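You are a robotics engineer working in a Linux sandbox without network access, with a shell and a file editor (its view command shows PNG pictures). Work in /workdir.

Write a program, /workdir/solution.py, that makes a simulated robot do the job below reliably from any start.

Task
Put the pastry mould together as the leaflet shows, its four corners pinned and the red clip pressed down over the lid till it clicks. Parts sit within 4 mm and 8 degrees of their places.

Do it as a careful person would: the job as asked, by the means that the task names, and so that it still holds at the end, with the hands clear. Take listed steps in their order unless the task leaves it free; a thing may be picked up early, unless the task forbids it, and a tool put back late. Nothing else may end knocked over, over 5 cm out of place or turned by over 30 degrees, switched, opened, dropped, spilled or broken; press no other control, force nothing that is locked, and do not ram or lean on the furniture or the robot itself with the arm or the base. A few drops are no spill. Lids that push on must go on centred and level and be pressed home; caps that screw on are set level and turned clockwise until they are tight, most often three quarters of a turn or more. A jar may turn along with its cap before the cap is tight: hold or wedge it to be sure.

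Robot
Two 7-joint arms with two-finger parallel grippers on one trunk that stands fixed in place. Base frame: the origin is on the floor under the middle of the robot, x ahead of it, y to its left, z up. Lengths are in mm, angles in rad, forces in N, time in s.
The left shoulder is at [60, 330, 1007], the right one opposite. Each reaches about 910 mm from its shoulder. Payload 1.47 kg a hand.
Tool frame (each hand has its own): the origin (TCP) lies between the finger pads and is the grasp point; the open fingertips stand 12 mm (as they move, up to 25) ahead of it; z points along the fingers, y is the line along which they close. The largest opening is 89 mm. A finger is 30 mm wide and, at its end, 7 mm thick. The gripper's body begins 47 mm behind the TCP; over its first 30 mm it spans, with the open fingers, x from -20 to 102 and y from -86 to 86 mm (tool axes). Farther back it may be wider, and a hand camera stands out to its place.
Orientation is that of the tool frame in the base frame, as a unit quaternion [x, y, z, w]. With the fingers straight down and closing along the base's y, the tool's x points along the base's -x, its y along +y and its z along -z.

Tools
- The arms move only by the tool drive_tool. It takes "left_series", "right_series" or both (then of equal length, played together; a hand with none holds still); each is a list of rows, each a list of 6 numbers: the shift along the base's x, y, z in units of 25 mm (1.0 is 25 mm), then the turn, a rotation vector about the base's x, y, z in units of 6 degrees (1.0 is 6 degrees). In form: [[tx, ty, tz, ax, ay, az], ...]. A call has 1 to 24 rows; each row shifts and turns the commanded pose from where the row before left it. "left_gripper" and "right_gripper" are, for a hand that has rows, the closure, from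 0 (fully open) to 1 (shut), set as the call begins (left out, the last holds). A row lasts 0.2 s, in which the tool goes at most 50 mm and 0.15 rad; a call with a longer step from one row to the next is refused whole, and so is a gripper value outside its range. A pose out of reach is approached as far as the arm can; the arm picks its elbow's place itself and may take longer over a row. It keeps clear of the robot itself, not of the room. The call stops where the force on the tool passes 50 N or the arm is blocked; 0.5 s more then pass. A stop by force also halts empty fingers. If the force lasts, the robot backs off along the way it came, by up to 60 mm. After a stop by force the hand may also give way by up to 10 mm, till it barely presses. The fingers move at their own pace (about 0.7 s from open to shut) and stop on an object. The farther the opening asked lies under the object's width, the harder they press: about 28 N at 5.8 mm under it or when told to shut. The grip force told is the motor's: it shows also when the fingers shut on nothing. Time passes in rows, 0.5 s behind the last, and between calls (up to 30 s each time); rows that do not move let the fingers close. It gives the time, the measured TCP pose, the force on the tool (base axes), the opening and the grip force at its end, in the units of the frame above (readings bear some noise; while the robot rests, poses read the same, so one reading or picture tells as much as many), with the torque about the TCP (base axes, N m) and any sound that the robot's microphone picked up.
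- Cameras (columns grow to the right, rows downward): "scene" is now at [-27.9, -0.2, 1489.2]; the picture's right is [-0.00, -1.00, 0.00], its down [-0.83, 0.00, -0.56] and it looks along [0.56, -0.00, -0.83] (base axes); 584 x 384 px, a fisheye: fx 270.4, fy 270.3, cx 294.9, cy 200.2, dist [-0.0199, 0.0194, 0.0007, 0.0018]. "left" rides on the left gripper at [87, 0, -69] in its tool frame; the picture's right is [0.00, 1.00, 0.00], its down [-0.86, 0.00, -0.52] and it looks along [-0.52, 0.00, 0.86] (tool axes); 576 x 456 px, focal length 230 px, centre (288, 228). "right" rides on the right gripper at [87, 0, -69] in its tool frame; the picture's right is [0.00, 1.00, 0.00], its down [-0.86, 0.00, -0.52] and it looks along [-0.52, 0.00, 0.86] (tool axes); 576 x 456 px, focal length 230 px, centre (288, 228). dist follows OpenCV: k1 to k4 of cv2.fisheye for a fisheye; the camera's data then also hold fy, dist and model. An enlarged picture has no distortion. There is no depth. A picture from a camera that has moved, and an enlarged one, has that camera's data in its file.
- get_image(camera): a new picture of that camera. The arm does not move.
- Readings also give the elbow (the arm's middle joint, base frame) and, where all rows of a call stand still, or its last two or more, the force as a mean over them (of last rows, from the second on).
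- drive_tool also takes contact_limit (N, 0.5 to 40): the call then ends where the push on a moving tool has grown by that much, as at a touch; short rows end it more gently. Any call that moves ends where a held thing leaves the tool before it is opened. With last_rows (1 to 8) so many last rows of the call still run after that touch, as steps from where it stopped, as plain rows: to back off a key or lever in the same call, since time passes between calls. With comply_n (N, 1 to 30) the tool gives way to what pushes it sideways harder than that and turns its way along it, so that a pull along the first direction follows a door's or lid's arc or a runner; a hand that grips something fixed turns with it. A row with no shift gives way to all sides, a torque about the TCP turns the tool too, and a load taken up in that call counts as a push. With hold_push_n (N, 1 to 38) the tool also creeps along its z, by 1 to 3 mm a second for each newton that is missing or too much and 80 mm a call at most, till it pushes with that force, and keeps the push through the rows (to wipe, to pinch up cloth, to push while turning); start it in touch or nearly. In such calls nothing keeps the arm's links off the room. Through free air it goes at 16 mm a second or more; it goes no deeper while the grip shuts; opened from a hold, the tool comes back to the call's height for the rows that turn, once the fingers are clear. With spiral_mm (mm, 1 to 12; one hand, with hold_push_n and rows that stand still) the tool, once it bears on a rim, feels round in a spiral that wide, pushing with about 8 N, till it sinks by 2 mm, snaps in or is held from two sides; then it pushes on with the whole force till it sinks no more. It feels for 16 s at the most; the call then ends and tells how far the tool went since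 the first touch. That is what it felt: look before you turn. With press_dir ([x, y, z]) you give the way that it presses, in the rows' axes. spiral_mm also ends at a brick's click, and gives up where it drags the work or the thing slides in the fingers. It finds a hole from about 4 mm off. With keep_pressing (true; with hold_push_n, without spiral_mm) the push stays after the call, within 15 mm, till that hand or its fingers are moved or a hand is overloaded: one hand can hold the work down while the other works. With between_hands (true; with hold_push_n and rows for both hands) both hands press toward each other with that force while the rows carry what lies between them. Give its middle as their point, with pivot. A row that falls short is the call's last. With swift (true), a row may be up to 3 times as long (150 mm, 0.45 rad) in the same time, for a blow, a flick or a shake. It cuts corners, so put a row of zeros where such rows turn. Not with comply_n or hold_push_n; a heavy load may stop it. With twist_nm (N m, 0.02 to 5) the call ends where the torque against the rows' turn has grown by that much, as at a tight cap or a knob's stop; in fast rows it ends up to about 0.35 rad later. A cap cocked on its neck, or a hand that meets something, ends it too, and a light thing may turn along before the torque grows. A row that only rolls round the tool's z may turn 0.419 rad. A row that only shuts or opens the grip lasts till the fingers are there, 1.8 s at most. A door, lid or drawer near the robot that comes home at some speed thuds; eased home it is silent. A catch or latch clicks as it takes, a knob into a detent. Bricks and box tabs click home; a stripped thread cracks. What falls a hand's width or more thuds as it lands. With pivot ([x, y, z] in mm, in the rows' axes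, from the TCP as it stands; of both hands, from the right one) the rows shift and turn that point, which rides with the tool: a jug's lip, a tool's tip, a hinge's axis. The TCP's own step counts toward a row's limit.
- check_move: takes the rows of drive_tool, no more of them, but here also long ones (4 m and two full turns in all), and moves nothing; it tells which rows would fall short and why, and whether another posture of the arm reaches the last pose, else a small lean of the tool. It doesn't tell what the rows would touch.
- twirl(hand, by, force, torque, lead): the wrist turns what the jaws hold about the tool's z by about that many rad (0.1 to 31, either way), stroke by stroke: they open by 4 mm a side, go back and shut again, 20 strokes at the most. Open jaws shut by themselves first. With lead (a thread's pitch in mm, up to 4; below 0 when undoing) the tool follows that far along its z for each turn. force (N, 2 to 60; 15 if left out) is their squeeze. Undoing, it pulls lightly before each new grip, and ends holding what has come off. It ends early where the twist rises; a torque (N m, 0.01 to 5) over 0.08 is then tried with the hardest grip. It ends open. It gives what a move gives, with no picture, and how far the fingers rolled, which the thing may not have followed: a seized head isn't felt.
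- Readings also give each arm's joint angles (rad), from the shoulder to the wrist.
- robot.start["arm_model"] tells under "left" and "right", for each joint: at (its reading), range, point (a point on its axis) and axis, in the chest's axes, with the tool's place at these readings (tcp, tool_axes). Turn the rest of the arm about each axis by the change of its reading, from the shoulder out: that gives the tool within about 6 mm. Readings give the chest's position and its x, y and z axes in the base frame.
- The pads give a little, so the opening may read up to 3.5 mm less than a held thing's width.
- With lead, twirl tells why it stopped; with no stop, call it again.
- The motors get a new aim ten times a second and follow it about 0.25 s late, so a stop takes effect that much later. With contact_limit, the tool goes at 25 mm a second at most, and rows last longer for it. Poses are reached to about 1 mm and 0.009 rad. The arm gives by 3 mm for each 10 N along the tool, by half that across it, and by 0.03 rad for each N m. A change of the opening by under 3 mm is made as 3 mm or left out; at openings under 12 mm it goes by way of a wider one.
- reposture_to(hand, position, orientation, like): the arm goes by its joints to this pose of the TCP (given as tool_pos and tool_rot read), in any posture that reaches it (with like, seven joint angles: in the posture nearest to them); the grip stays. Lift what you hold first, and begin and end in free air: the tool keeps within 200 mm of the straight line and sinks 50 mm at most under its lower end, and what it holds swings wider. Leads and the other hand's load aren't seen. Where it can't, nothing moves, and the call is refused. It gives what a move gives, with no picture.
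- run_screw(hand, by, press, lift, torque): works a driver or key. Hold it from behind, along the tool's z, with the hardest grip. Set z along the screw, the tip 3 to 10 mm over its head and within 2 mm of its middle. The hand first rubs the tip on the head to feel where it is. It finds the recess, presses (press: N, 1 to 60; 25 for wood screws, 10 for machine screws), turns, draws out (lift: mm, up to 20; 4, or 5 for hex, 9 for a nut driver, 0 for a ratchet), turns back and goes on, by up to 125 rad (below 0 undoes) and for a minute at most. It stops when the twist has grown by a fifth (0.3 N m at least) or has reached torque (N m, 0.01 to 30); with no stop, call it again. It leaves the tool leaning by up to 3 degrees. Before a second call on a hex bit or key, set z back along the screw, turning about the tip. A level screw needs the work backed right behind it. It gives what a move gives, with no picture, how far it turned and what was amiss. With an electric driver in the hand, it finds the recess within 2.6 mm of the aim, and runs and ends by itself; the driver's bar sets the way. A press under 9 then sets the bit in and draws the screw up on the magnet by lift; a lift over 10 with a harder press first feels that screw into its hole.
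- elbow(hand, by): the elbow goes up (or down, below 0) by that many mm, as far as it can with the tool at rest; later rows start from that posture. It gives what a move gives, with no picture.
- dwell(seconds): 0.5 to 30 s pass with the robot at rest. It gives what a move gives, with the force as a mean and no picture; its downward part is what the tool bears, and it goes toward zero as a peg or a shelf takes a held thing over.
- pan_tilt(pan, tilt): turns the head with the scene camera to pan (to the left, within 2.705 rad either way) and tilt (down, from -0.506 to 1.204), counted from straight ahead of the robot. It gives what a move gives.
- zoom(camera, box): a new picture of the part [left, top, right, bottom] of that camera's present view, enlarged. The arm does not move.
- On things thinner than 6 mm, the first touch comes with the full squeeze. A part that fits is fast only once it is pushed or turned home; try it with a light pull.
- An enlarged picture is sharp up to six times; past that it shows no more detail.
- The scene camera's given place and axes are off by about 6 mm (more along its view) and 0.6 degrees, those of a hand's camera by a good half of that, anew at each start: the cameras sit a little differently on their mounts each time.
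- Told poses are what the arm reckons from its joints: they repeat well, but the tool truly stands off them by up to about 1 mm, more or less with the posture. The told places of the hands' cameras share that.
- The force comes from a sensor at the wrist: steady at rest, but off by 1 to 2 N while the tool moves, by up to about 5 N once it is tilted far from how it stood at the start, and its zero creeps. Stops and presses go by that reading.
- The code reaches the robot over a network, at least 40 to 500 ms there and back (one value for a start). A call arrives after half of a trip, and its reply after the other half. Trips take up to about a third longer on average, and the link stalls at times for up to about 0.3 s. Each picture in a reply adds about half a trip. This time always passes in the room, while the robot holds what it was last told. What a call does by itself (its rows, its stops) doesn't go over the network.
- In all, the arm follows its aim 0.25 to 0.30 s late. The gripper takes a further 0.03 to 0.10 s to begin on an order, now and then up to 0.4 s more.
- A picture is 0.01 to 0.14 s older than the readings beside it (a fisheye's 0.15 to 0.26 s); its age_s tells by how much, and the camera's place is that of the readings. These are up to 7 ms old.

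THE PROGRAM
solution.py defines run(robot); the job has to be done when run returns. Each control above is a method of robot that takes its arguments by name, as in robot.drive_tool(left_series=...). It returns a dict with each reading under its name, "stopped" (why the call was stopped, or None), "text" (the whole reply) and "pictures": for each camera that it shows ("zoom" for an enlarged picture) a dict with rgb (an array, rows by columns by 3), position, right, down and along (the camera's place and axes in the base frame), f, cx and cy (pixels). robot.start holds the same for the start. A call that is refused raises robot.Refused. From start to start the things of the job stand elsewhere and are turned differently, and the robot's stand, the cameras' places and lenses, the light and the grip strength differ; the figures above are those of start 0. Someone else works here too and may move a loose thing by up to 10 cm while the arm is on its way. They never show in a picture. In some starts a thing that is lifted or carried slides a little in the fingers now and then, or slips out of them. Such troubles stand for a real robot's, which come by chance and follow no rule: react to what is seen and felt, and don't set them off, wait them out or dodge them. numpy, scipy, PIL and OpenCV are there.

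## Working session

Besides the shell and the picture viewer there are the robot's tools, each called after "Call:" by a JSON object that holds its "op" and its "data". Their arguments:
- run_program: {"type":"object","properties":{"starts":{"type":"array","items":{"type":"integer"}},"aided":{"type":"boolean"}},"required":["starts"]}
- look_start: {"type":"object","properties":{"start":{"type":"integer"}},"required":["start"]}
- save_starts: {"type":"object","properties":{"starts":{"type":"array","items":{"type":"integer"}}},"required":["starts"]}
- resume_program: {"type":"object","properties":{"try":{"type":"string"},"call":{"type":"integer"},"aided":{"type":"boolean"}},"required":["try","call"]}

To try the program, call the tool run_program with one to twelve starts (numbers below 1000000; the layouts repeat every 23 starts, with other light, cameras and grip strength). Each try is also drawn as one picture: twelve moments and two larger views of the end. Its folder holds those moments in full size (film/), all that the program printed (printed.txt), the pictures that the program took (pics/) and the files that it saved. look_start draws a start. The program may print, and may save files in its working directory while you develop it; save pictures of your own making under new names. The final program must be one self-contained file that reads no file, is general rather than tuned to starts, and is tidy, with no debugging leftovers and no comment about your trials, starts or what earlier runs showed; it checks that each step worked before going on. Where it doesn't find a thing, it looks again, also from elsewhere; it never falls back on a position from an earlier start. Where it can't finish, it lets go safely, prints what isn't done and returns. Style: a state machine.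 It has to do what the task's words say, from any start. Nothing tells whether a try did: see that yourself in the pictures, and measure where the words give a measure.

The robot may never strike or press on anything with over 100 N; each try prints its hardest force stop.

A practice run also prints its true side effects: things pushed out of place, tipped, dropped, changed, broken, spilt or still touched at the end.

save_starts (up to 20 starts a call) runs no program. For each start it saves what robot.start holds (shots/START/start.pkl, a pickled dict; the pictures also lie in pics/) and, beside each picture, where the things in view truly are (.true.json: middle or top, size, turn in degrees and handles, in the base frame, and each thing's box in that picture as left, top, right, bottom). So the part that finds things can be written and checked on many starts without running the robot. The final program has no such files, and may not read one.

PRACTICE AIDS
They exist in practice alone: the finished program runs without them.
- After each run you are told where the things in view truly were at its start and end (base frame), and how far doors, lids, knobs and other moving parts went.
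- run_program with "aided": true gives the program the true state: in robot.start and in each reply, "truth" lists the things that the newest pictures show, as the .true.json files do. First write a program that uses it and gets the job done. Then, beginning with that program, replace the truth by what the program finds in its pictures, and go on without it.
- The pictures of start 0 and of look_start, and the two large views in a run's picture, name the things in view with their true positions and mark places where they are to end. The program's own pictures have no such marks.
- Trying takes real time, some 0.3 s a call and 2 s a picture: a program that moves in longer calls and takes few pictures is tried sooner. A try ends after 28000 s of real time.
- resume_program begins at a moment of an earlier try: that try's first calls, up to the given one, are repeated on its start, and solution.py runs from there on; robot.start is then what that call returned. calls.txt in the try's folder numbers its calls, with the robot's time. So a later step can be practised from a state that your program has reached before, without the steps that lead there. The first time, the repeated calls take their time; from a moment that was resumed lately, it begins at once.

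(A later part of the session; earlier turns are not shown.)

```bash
            raise Trouble("the mould seems to have been disturbed")
        return self.choose

    # -- trouble and the end

    def recover(self):
        """Put down what is held, draw back and look again."""
        for arm in sorted(self.rig.arms, key=lambda arm: arm.held is not None):
            if arm.held and self.rig.other(arm).held is not arm.held:
                self.put_away(arm)
            elif arm.held:
                arm.let_go()
            elif apart(arm.T, arm.home)[0] > 30:
                arm.open(max(arm.gap, 14))
                arm.draw_back()
        return self.seek if self.part and self.worktop else self.survey

    def put_away(self, arm):
        """Set the held part on a free spot, as well as the hold allows; what is stuck stays."""
        self.part = part = arm.held
        if not arm.drive(shifted(arm.aim, 25 * Z), 1.5, 4):
            as_held = pose(rot=part.T[:3, :3]) @ pose(-part.shape.centre)
            as_held = shifted(as_held, -Z * apply(as_held, part.shape.skin)[:, 2].min())
            tips = (87, 48) if part.shape is PIN else (0, 87) if part.shape is CHIMNEY else (0,)
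            for goals in [self.aside(part, tip) for tip in tips] + [self.free_spots(part, as_held, 30)[:60:6]]:
                option = self.planner.place(arm, part, arm.hold, arm.width, goals)
                if option:
                    arm.travel(shifted(option[1], 30 * Z) @ inv(arm.hold))
                    break
            arm.feel(shifted(arm.aim, Z * (self.rig.table - 10 - part.skin[:, 2].min())), 25, 3)
        arm.let_go()

    def finish(self):
        """Look the finished mould over from all sides."""
        arm, middle = self.arm, self.sole.centre + 55 * Z
        arm.open(FULL_GAP)
        views = arm.inspect(middle, 130, (90, 180, 270), 260, 30)
        arm.park()
        amiss = self.watch_mould(views + [self.rig.glance(middle)])
        if amiss:
            self.part = amiss[0]
            raise Trouble(f"the {self.part.shape.name} has left its place")
        print("The mould is put together.")

    def give_up(self):
        """Let go safely and tell what is left to do."""
        for arm in self.rig.arms:
            try:
                if arm.held:
                    self.put_away(arm)
                arm.park()
            except Trouble as trouble:
                print(f"The {arm.side} arm stays where it is: {trouble}.")
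        left = [place.shape.name for place in self.places if not place.part]
        print("Not done:", ", ".join(left) if self.places else "the whole mould")


def run(robot):
    Job(robot).run()
E
python3 - <<'E'
p='/workdir/dev/src/50_robot.py'; s=open(p).read()
a=s.index('    def seize(self'); b=s.index('    def obstacles(')
s=s[:a]+'''    def seize(self, thing, grip):
        """Shut on the thing; a wrong opening means that it is not what was caught."""
        self.open(0)
        if not max(1.3, grip.width - 4.5) < self.gap < grip.width + 2.5:
            self.open(self.gap + RELEASE)
            raise Trouble(f"the {self.side} hand did not close rightly on the {thing.shape.name}")
        self.held, self.hold, self.width = thing, inv(grip.T), self.gap
        thing.T = self.T @ self.hold

    def draw_back(self):
        options = [backed(self.aim, HOVER), shifted(self.aim, HOVER * Z), backed(self.aim, 30)]
        for T, room in zip(options, self.chain.postures(options)[1]):
            if room >= 0:
                self.drive(T, 12)
                return

    def let_go(self):
        self.open(self.width + RELEASE)
        self.draw_back()

'''+s[b:]
s=s.replace('''# ---------------------------------------------------------------- the robot
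''','''# ---------------------------------------------------------------- the robot

HOVER, LIFT, RELEASE = 70, 45, 11

''')
open(p,'w').write(s)
p='/workdir/dev/src/60_plan.py'; s=open(p).read()
s=s.replace('''HOVER, LIFT, RELEASE = 70, 45, 11


''','')
s=s.replace('''        taker, options = self.rig.other(giver), []
''','''        taker, options = self.rig.other(giver), []
        if part.shape in (SOLE, CHIMNEY):
            return None
''')
s=s.replace('''        rank = np.repeat(np.arange(len(goals)), len(poses) // len(goals)) * 0.3
''','').replace('''        costs += [rank[k] + lean_of(tools[k]) / 15 + abs(tools[k][0, 0]) + max(0, -tools[k][0, 0])
                  for k in keep]''','''        costs += [lean_of(tools[k]) / 15 + abs(tools[k][0, 0]) + max(0, -tools[k][0, 0]) for k in keep]''')
open(p,'w').write(s)

p='/workdir/dev/hook.py'; s=open(p).read()
s=s.replace("if name=='choose' and r==self.approach:","if name in('choose','prepare') and r==self.approach:").replace("'survey seek calibrate choose approach","'survey seek calibrate prepare choose approach")
s=s.replace("        if name=='release': _log('  misfit',*self.place.misfit(self.part,self.sole),'OK' if self.place.part else 'NOT OK')\n","")
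s=s.replace("    finally: _dump('release',_S.mv,self.rig.things); _log('  merit %.2f'%merit(_S.mv,self.part,self.rig.things))","    finally: _dump('release',_S.mv,self.rig.things); _log('  misfit',*self.place.misfit(self.part,self.sole),'OK' if self.place.part else 'NOT OK','m %.2f'%merit(_S.mv,self.part,self.rig.things))")
s=s.replace("def mould_views(self,arm,part):\n    v=_mv(self,arm,part)","def mould_views(self):\n    v=_mv(self)")
s=s.replace("def is_gone(self,thing,views):\n    _S.bf=None; r=_gone(self,thing,views)\n    if _S.bf and _S.bf[0]<0.25:","def is_gone(self,thing,views,*a):\n    _S.bf=None; r=_gone(self,thing,views,*a)\n    if _S.bf and _S.bf[0]<0.33:")
s=s.replace("def gauge(self,arm,views,mould=()):","def gauge(self,arm,views,mould=False):").replace("    try: _gauge(self,arm,views,mould)","    try: r=_gauge(self,arm,views,mould)").replace("for v in views if mould])\n","for v in views if mould])\n    return r\n")
s=s.replace("import os as _os","""_wm=Job.watch_mould
def watch_mould(self,views,*a):
    b={id(p):p.centre for p in self.seated}; r=_wm(self,views,*a)
    for pl in self.places:
        if pl.part and (pl.part in r or np.linalg.norm(pl.part.centre-b[id(pl.part)])>1.5): _log('  watch',_desc(pl.part),pl.part.centre-b[id(pl.part)],*pl.misfit(pl.part,self.sole),'m %.2f'%merit(views,pl.part,self.rig.things),'AMISS' if pl.part in r else '')
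    if not a: _dump('watch',views,self.rig.things)
    return r
Job.watch_mould=watch_mould
_mf=Job.tool_at
import os as _os""")
s=s.replace("        if name in _SAVE: _save(self,name)\n","        if name in _SAVE: _save(self,name)\n        if name in('release','press'): _log('  height',self.part.shape.name,self.place.misfit(self.part,self.sole)[0])\n")
open(p,'w').write(s)
E
python3 dev/build.py dev/hook.py; python3 -m pyflakes solution.py 2>/dev/null | head
```

```text
2208 lines
```

```bash
cd /workdir && ls && wc -l dev/src/*.py dev/hook.py
```

```text
backup
data
dev
pics
runs
shots
solution.py
start0
tools_truth.py
    82 dev/src/00_base.py
    67 dev/src/10_kin.py
   305 dev/src/20_shapes.py
   263 dev/src/30_fit.py
   253 dev/src/40_search.py
   293 dev/src/50_robot.py
   227 dev/src/60_plan.py
   593 dev/src/70_job.py
   123 dev/hook.py
  2206 total
```

```bash
cd /workdir && cat dev/src/00_base.py dev/src/10_kin.py dev/src/20_shapes.py
```

```text
"""Put the pastry mould together as its leaflet shows.

Lengths are in mm, angles in rad unless a name says degrees, and poses are 4x4 matrices
in the robot's base frame.
"""
import functools
import itertools
import math

import cv2
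import numpy as np
from scipy import ndimage
from scipy.spatial.transform import Rotation

# ---------------------------------------------------------------- poses

X, Y, Z = np.eye(3)
DEG = math.pi / 180


def pose(p=(0, 0, 0), rot=None):
    T = np.eye(4)
    T[:3, 3] = p
    if rot is not None:
        T[:3, :3] = rot
    return T


def spin(vector):
    return Rotation.from_rotvec(vector).as_matrix()


def turn(axis, degrees):
    return pose(rot=spin(np.asarray(axis, float) * degrees * DEG))


def rotvec(rot):
    return Rotation.from_matrix(rot).as_rotvec()


def inv(T):
    return pose(-T[:3, :3].T @ T[:3, 3], T[:3, :3].T)


def apply(T, points):
    return np.asarray(points, float) @ T[:3, :3].T + T[:3, 3]


def shifted(T, by):
    return pose(by) @ T


def unit(v):
    return v / (np.linalg.norm(v, axis=-1, keepdims=True) + 1e-12)


def yaw_of(T):
    return math.atan2(T[1, 0], T[0, 0]) / DEG


def tilt_of(T):
    return math.acos(np.clip(T[2, 2], -1, 1)) / DEG


def frame(p, y, z):
    """The pose at p with the given z axis, its y axis as near to y as can be."""
    z = unit(np.asarray(z, float))
    x = unit(np.cross(y, z))
    return pose(p, np.column_stack([x, np.cross(z, x), z]))


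def apart(A, B):
    """Distance in mm and angle in degrees between two poses."""
    return (float(np.linalg.norm(A[:3, 3] - B[:3, 3])),
            float(np.linalg.norm(rotvec(A[:3, :3].T @ B[:3, :3]))) / DEG)


def downward(p, yaw, lean=0.0):
    """A tool pose with the fingers down and the camera looking toward yaw (degrees)."""
    return pose(p) @ turn(Z, yaw) @ turn(Y, 180 - lean)


# ---------------------------------------------------------------- arm kinematics

class Chain:
    """One arm's kinematics, for many postures at once."""

    def __init__(self, model, chest):
        self.rest = np.array(model["at"])
        self.low, self.high = np.array(model["range"]).T
        self.points = apply(chest, model["point"])
        self.axes = unit(np.array(model["axis"]) @ chest[:3, :3].T)
        tool = Rotation.from_matrix(np.array(model["tool_axes"]).T).as_matrix()
        self.tool = chest @ pose(model["tcp"], tool)
        self.shoulder = self.points[0]
        self.cross = [np.cross(np.eye(3), axis) for axis in self.axes]

    def forward(self, q):
        """Tool poses, and each joint's place and axis."""
        rot, shift = np.tile(np.eye(3), (len(q), 1, 1)), np.zeros((len(q), 3))
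        points, axes = [], []
        for j, K in enumerate(self.cross):
            points.append(rot @ self.points[j] + shift)
            axes.append(rot @ self.axes[j])
            a = (q[:, j] - self.rest[j])[:, None, None]
            rot = rot @ (np.eye(3) + np.sin(a) * K + (1 - np.cos(a)) * (K @ K))
            shift = points[-1] - rot @ self.points[j]
        T = np.tile(np.eye(4), (len(q), 1, 1))
        T[:, :3, :3], T[:, :3, 3] = rot, shift
        return T @ self.tool, np.stack(points, 1), np.stack(axes, 1)

    def solve(self, goals, q, steps, ease=0.0):
        """Least-motion steps toward the goals; ease draws the elbow up on the way."""
        q = np.array(q, float)
        for step in range(steps + 1):
            T, points, axes = self.forward(q)
            error = np.hstack([(goals[:, :3, 3] - T[:, :3, 3]) / 300,
                               rotvec(goals[:, :3, :3] @ T[:, :3, :3].transpose(0, 2, 1))])
            if step == steps:
                return q, np.linalg.norm(error, axis=1) * 300
            J = np.concatenate([np.cross(axes, T[:, None, :3, 3] - points) / 300, axes], 2)
            Jt = J.transpose(0, 2, 1)
            wish = np.zeros_like(q)
            if step < steps - 5:
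                wish[:, 2] = -ease * q[:, 2]
            rest = error[..., None] - Jt @ wish[..., None]
            dq = wish + (J @ np.linalg.solve(Jt @ J + 4e-4 * np.eye(6), rest))[..., 0]
            q += dq / np.maximum(1, np.abs(dq).max(1, keepdims=True) / 0.35)
            q[:, :6] = np.clip(q[:, :6], self.low[:6], self.high[:6])

    def postures(self, goals):
        """Elbow-up joint angles for the goals, and how much room each leaves (rad; < 0: none)."""
        goals = np.asarray(goals)
        way = goals[:, :3, 3] - 200 * goals[:, :3, 2] - self.shoulder
        q = np.tile([0, 0.2, 0, 1.6, 0, 1.4, 0], (len(goals), 1))
        q[:, 0] = np.arctan2(way[:, 1], way[:, 0]) * np.sign(self.axes[0, 2])
        T, _, axes = self.forward(q)
        off = Rotation.from_matrix(goals[:, :3, :3] @ T[:, :3, :3].transpose(0, 2, 1)).as_quat()
        q[:, 6] = 2 * np.arctan2((off[:, :3] * axes[:, 6]).sum(1), off[:, 3])
        q, miss = self.solve(goals, q, 30, ease=0.6)
        q[:, 6] = (q[:, 6] + math.pi) % (2 * math.pi) - math.pi
        return q, np.where(miss < 0.7, self.room(q), -1.0)

    def room(self, q):
        """The least distance (rad) to a joint's stop or to the stretched arm."""
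        stops = np.minimum(q - self.low, self.high - q).min(1)
        return np.minimum(stops, q[:, 3] - 0.45)


# ---------------------------------------------------------------- shapes

COLOURS = ("wood", "green", "red", "gold", "black", "steel", "white")


class Solid:
    """A box, or a cone about its z axis. trust says how well its edges show in pictures."""

    def __init__(self, T, half, colour, trust, radii=None, bores=()):
        self.T, self.half = T, np.array(half, float)
        self.colour, self.trust, self.radii, self.bores = colour, trust, radii, bores
        self.inner = COLOURS.index(colour) if colour in ("green", "red", "black") and trust == 1 else -1

    def edges(self, step):
        """Rows of point, tangent and the normals of the two faces that meet there."""
        rows = []
        if self.radii is None:
            for a, s, t in itertools.product(range(3), (-1, 1), (-1, 1)):
                along, one, two = np.eye(3)[a], s * np.eye(3)[a - 1], t * np.eye(3)[a - 2]
                for u in spread(self.half[a], step * max(1, self.half[a] / 25) ** 0.6):
                    rows.append([u * along + (one + two) * self.half, along, one, two])
        else:
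            rims = [(-1, self.radii[0], 1), (1, self.radii[1], 1)]
            for end, radius, outer in rims + [(end, radius, 0) for end, radius in self.bores]:
                for a in np.linspace(0, 2 * math.pi, max(12, int(7 * radius / step)), False):
                    out = np.array([math.cos(a), math.sin(a), 0])
                    rows.append([out * radius + end * self.half * Z, np.cross(Z, out), end * Z,
                                 out if outer else end * Z])
        rows = np.array(rows) @ self.T[:3, :3].T
        rows[:, 0] += self.T[:3, 3]
        return rows

    def flanks(self, eye, step):
        """Rows of point, tangent and outward way on a cone's two outlines, as seen from the eye."""
        eye = apply(inv(self.T), eye)
        slope = (self.radii[1] - self.radii[0]) / (2 * self.half[2])
        ratio = (np.mean(self.radii) + slope * eye[2]) / (math.hypot(eye[0], eye[1]) + 1e-9)
        if abs(ratio) >= 1:
            return np.zeros((0, 3, 3))
        z = spread(self.half[2], step)[:, None]
        rows = []
        for side in (-1, 1):
            a = math.atan2(eye[1], eye[0]) + side * math.acos(ratio)
            out = np.array([math.cos(a), math.sin(a), 0])
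            points = out * (np.mean(self.radii) + slope * z) + z * Z
            rows.append(np.stack(np.broadcast_arrays(points, unit(Z + slope * out), out), 1))
        rows = np.concatenate(rows) @ self.T[:3, :3].T
        rows[:, 0] += self.T[:3, 3]
        return rows

    def faces(self, step):
        """Rows of point and normal, well inside the faces."""
        rows = []
        if self.radii is None:
            for a, s in itertools.product(range(3), (-1, 1)):
                out, one, two = s * np.eye(3)[a], np.eye(3)[a - 1], np.eye(3)[a - 2]
                wide = step * max(1, min(self.half[a - 1], self.half[a - 2]) / 8) ** 0.7
                rows += [[out * self.half + u * one + v * two, out]
                         for u in spread(self.half[a - 1], wide) for v in spread(self.half[a - 2], wide)]
        else:
            for a in np.linspace(0, 2 * math.pi, max(8, int(6.3 * self.radii[0] / step)), False):
                out = np.array([math.cos(a), math.sin(a), 0])
                rows += [[out * np.mean(self.radii) + z * Z, out] for z in spread(self.half[2], step)]
                rows += [[out * (r - 1.3) + end * self.half * Z, end * Z]
                         for end, r in zip((-1, 1), self.radii)]
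        rows = np.array(rows) @ self.T[:3, :3].T
        rows[:, 0] += self.T[:3, 3]
        return rows

    def skin(self, step):
        """Points all over the surface."""
        lines = [np.linspace(-h, h, int(2 * h / step) + 2) for h in self.half]
        if self.radii is None:
            grid = np.stack(np.meshgrid(*lines), -1).reshape(-1, 3)
            return apply(self.T, grid[(np.abs(grid) > self.half - 1e-6).any(1)])
        a = np.linspace(0, 2 * math.pi, max(8, int(6.3 * max(self.radii) / step)), False)
        radii = np.linspace(*self.radii, len(lines[2]))
        return apply(self.T, [[r * math.cos(b), r * math.sin(b), z]
                              for z, r in zip(lines[2], radii) for b in a])


def spread(half, step):
    n = max(1, round(2 * half / step))
    return (np.arange(n) + 0.5) / n * 2 * half - half


def box(x, y, z, colour=None, trust=1.0, T=np.eye(4)):
    spans = np.array([(-s, s) if np.isscalar(s) else s for s in (x, y, z)], float)
    return Solid(T @ pose(spans.mean(1)), np.abs(spans[:, 1] - spans[:, 0]) / 2, colour, trust)


def cone(x, y, z, radii, colour=None, trust=1.0, bores=()):
    return Solid(pose((x, y, np.mean(z))), (min(radii), min(radii), (z[1] - z[0]) / 2),
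                 colour, trust, radii, bores)


class Bulk:
    """Solids in one frame, for tests of sight and of clearance."""

    def __init__(self, placed, count=None):
        frames = [inv(T @ solid.T) for shape, T in placed for solid in shape.solids[:count]]
        solids = [solid for shape, _ in placed for solid in shape.solids[:count]]
        self.into = np.array(frames).reshape(-1, 4, 4)
        self.half = np.array([solid.half for solid in solids]).reshape(-1, 1, 3)
        self.round = np.array([solid.radii is not None for solid in solids], bool)[:, None]

    def local(self, points):
        return points @ self.into[:, :3, :3].transpose(0, 2, 1) + self.into[:, None, :3, 3]

    def hides(self, points, eye, margin=-0.2):
        p = self.local(points)
        way = self.local(eye[None]) - p + 1e-9
        half = self.half + margin
        one, two = (-half - p) / way, (half - p) / way
        enter, leave = np.minimum(one, two).max(2), np.maximum(one, two).min(2)
        a, b = (way[..., :2] ** 2).sum(2), (way[..., :2] * p[..., :2]).sum(2)
        root = np.sqrt(np.maximum(b * b - a * ((p[..., :2] ** 2).sum(2) - half[..., 0] ** 2), 0))
        enter = np.where(self.round, np.maximum(enter, (-b - root) / a), enter)
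        leave = np.where(self.round, np.minimum(leave, (-b + root) / a), leave)
        return ((leave < 1) & (leave > np.maximum(enter, 0))).any(0)

    def distance(self, points):
        """Each point's distance from the nearest solid, below zero inside one."""
        p = self.local(points)
        out = np.abs(p) - self.half
        radial = np.hypot(p[..., 0], p[..., 1]) - self.half[..., 0]
        out[..., 0] = np.where(self.round, radial, out[..., 0])
        out[..., 1] = np.where(self.round, -1e3, out[..., 1])
        return (np.linalg.norm(np.maximum(out, 0), axis=2) + np.minimum(out.max(2), 0)).min(0, initial=1e3)


class Edges:
    """Points on edges. inner names the colour that has to end at the edge, where that is sure."""

    def __init__(self, rows, weight, inner):
        self.rows, self.weight, self.inner = rows, weight, inner
        self.points, self.tangents, self.outward = rows[:, 0], rows[:, 1], rows[:, 2]

    def only(self, keep):
        return Edges(self.rows[keep], self.weight[keep], self.inner[keep])


class Shape:
    """A rigid part. symmetry is the turn about z (degrees) that leaves it the same; 0: any."""

    def __init__(self, name, solids, symmetry=360, step=2.5, marks=()):
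        self.name, self.solids, self.symmetry, self.step = name, solids, symmetry, step
        self.bulk = Bulk([(self, np.eye(4))])
        self.drawn = [solid for solid in solids + list(marks) if solid.trust > 0]
        rows = [solid.edges(step) for solid in self.drawn]
        self.rims = np.concatenate(rows)
        self.trust = np.repeat([solid.trust for solid in self.drawn], [len(r) for r in rows])
        self.inner = np.repeat([solid.inner for solid in self.drawn], [len(r) for r in rows])
        self.skin = np.concatenate([solid.skin(2 * step) for solid in solids])
        painted = [solid for solid in solids if solid.colour]
        rows = [solid.faces(2 * step) for solid in painted]
        self.faces = np.concatenate(rows)
        self.paint = np.repeat([COLOURS.index(solid.colour) for solid in painted],
                               [len(r) for r in rows])
        low, high = self.skin.min(0), self.skin.max(0)
        self.centre, self.half = (low + high) / 2, (high - low) / 2
        self.radius = np.linalg.norm(self.half)

    def outline(self, eye):
        """The edges that show from the eye."""
        facing = np.einsum("nij,nj->ni", self.rims[:, 2:], unit(eye - self.rims[:, 0])) > 0.03
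        faces = facing.sum(1)
        parts = [(np.stack([self.rims[:, 0], self.rims[:, 1], self.rims[:, 2:].sum(1)], 1),
                  self.trust * np.array([0, 1, 0.5])[faces], np.where(faces == 1, self.inner, -1))]
        for solid in self.drawn:
            if solid.radii is not None and solid.half[2] > 2:
                rows = solid.flanks(eye, self.step)
                parts.append((rows, np.full(len(rows), solid.trust), np.full(len(rows), solid.inner)))
        edges = Edges(*(np.concatenate(column) for column in zip(*parts)))
        edges = edges.only(edges.weight > 0)
        return edges.only(~self.bulk.hides(edges.points, eye))

    def patches(self, eye, up):
        """Points and colours of the faces that show from the eye; steel mirrors unless it faces up."""
        points, normals = self.faces[:, 0], self.faces[:, 1]
        keep = (normals * unit(eye - points)).sum(1) > 0.4
        keep &= (self.paint != COLOURS.index("steel")) | (normals @ up > 0.7)
        keep[keep] = ~self.bulk.hides(points[keep], eye)
        return points[keep], self.paint[keep]


def wall_shape(name, half, foot, knuckle):
    """x runs along the wall and y toward its ribbed side, which faces out of the mould."""
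    solids = [box(half, 1.5, (2.5, 70), "steel"), box(foot, 7, (0, 3), "steel", 0.7)]
    for side in (-1, 1):
        centre = (side * (half + 8.5), 6.5)
        solids.append(cone(*centre, knuckle, (5.75, 5.75), "steel", bores=((1, 3.3), (-1, 3.3))))
        web = pose((*centre, 0)) @ turn(Z, 90 - side * 63)
        solids.append(box((-14, -4), 1.5, (knuckle[0] + 1, knuckle[1] - 1), None, 0, web))
    return Shape(name, solids)


def mirrored(x, y, z, colour, trust):
    return [box(np.multiply(x, s), np.multiply(y, t), z, colour, trust)
            for s in (-1, 1) for t in (-1, 1)]


WORKTOP, FLOOR, WALL_HEIGHT, BOARD_HEIGHT = 740.0, 7, 70, 12
LONG = wall_shape("long wall", 88, 80, (14.5, 31.5))
SHORT = wall_shape("short wall", 33, 24, (48.7, 66))
SOLE = Shape("sole", [box(118, 64, (0, 6.1), "black"), box(81.5, 26.5, (6.1, 11.4), "black", 0.3)]
             + [box((s * 98.5, s * 101.5), 24, (6.1, 10.4), None, 0.15) for s in (-1, 1)]
             + mirrored((20, 80), (43.5, 46.5), (6.1, 10.4), None, 0.15)
             + mirrored((9.2, 13.2), (47, 56.5), (6.1, 12), None, 0.15), 180, 3)
LID = Shape("lid", [box(89, 37, (6.3, 9), "steel"), box(86.3, 30.7, (0, 6.3), None, 0.3),
                    box(31.7, 5.4, (9, 23), "black")], 180,
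            marks=[cone(s * 60, 0, (8.9, 9), (8.2, 8.2), trust=0.7) for s in (-1, 1)])
CLIP = Shape("clip", [box(8, 52.5, (87.5, 90.5), "red"), box(7, 13.8, (90.5, 106.5), "black")]
             + [box(8, (s * 49.5, s * 52.5), (0, 87.5), "red") for s in (-1, 1)], 180)
PIN = Shape("pin", [cone(0, 0, (56.2, 79.6), (5.35, 5.35), "gold"), cone(0, 0, (2.5, 56.2), (2, 2)),
                    cone(0, 0, (0, 2.5), (0.6, 2), trust=0.3)], 0, 1.5)
CHIMNEY = Shape("chimney", [cone(0, 0, (14, 36), (12, 13.5), "white", bores=((1, 10.4),)),
                            cone(0, 0, (2.5, 14), (7.3, 7.3), "white", 0.7),
                            cone(0, 0, (0, 2.5), (5.5, 7.3), None, 0.5, ((-1, 4),))], 0, 1.5)
WALL_BOARD = Shape("wall board", [box(130, 135, (0, 11), "green")], 180, 4)
LID_BOARD = Shape("lid board", [box(130, 135, (0, 11), "green")]
                  + [cone(x, 5, (12, 44), (9, 9), trust=0.5) for x in (-98, -53, -8, 37)]
                  + [cone(x, -70, (12, 19), (12, 12), None, 0.5, ((1, 8.3),)) for x in (-95, -31)]
                  + [box(3, 7, (12, 25), None, 0.3, pose((85 + x, -55 + y, 0)))
                     for x in (-12, 12) for y in (-51, 51)], step=4)
LEAFLET = Shape("leaflet", [box(210, 2, (0, 282), None, 0, turn(X, -20)),
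                            box(210, 2, (0, 60), "white", 0, turn(X, -20))],
                step=5, marks=[box(210, (-3, -2.4), (0, 1))])

HOLES = {LONG: [(-96.5, 6.5, 23), (96.5, 6.5, 23)], SHORT: [(-41.5, 6.5, 57.3), (41.5, 6.5, 57.3)],
         LID: [(-60, 0, 5), (60, 0, 5)]}

FULL_GAP = 88.8


def tip_ahead(gap):
    """How far the fingertips stand ahead of the TCP at this opening."""
    return float(np.interp(gap, (0, 10, 27, 40, 53, 62, 71, 80, 89),
                           (24.5, 25.1, 25.3, 24.5, 22.8, 21, 18.8, 15.9, 12.3)))


class Outfit:
    """A piece of the robot: solids, and points on them with the margin that each should keep."""

    def __init__(self, groups):
        self.solids = [solid for solids, _, _ in groups for solid in solids]
        skins = [np.concatenate([solid.skin(step) for solid in solids]) for solids, step, _ in groups]
        self.skin = np.concatenate(skins)
        self.margin = np.repeat([margin for _, _, margin in groups], [len(skin) for skin in skins])
        self.bulk = Bulk([(self, np.eye(4))])
        self.centre = (self.skin.min(0) + self.skin.max(0)) / 2
        self.half = self.skin.max(0) - self.centre


@functools.lru_cache(None)
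def hand_shape(gap):
    """The gripper in its tool frame, at an opening of whole millimetres."""
    tip, side = tip_ahead(gap), gap / 2
    pads, links = [], []
    for s in (-1, 1):
        pads.append(box(15, (s * side, s * (side + 6.5)), (tip - 37, tip)))
        links += [box(9, (s * (side + 3), s * (side + 14)), (tip - 48, tip - 10)),
                  box(15, (s * min(side + 3, 25), s * (side + 22)), (-60, tip - 37)),
                  box(9, (s * (side + 3), s * (56 + gap / 3)), (-80, tip - 54))]
    body = [box(24, 52, (-80, -47)), box(40, 56, (-150, -80)), box((70, 104), 15, (-88, -54)),
            box((30, 90), 7, (-130, -75)), box((-58, -30), 18, (-120, -74)),
            cone(0, 0, (-290, -150), (52, 52))]
    return Outfit([(pads, 4.5, 0.0), (links, 7, 1.0), (body, 13, 6.0)])


FOREARM = Outfit([([cone(0, 0, (-50, 400), (62, 62))], 40, 0.0)])
UPPER_ARM = Outfit([([cone(0, 0, (-50, 350), (62, 62))], 40, 0.0)])
UNSEEN = Outfit([([box((250, 1100), 800, (0, 135)), box((790, 1100), 800, (0, 270))], 400, 0.0)])


class Thing:
    """A shape at a pose."""

    def __init__(self, shape, T):
        self.shape, self.T = shape, T

    @property
    def centre(self):
        return apply(self.T, self.shape.centre)

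    @property
    def skin(self):
        return apply(self.T, self.shape.skin)


def bulk_of(things, count=None):
    return Bulk([(thing.shape, thing.T) for thing in things], count)


def distances(points, things, far=40.0):
    """Each point's distance from the nearest of the things, up to far."""
    result = np.full(len(points), far)
    for thing in things:
        local = apply(inv(thing.T), points)
        near = (np.abs(local - thing.shape.centre) < thing.shape.half + far).all(1)
        if near.any():
            result[near] = np.minimum(result[near], thing.shape.bulk.distance(local[near]))
    return result
```

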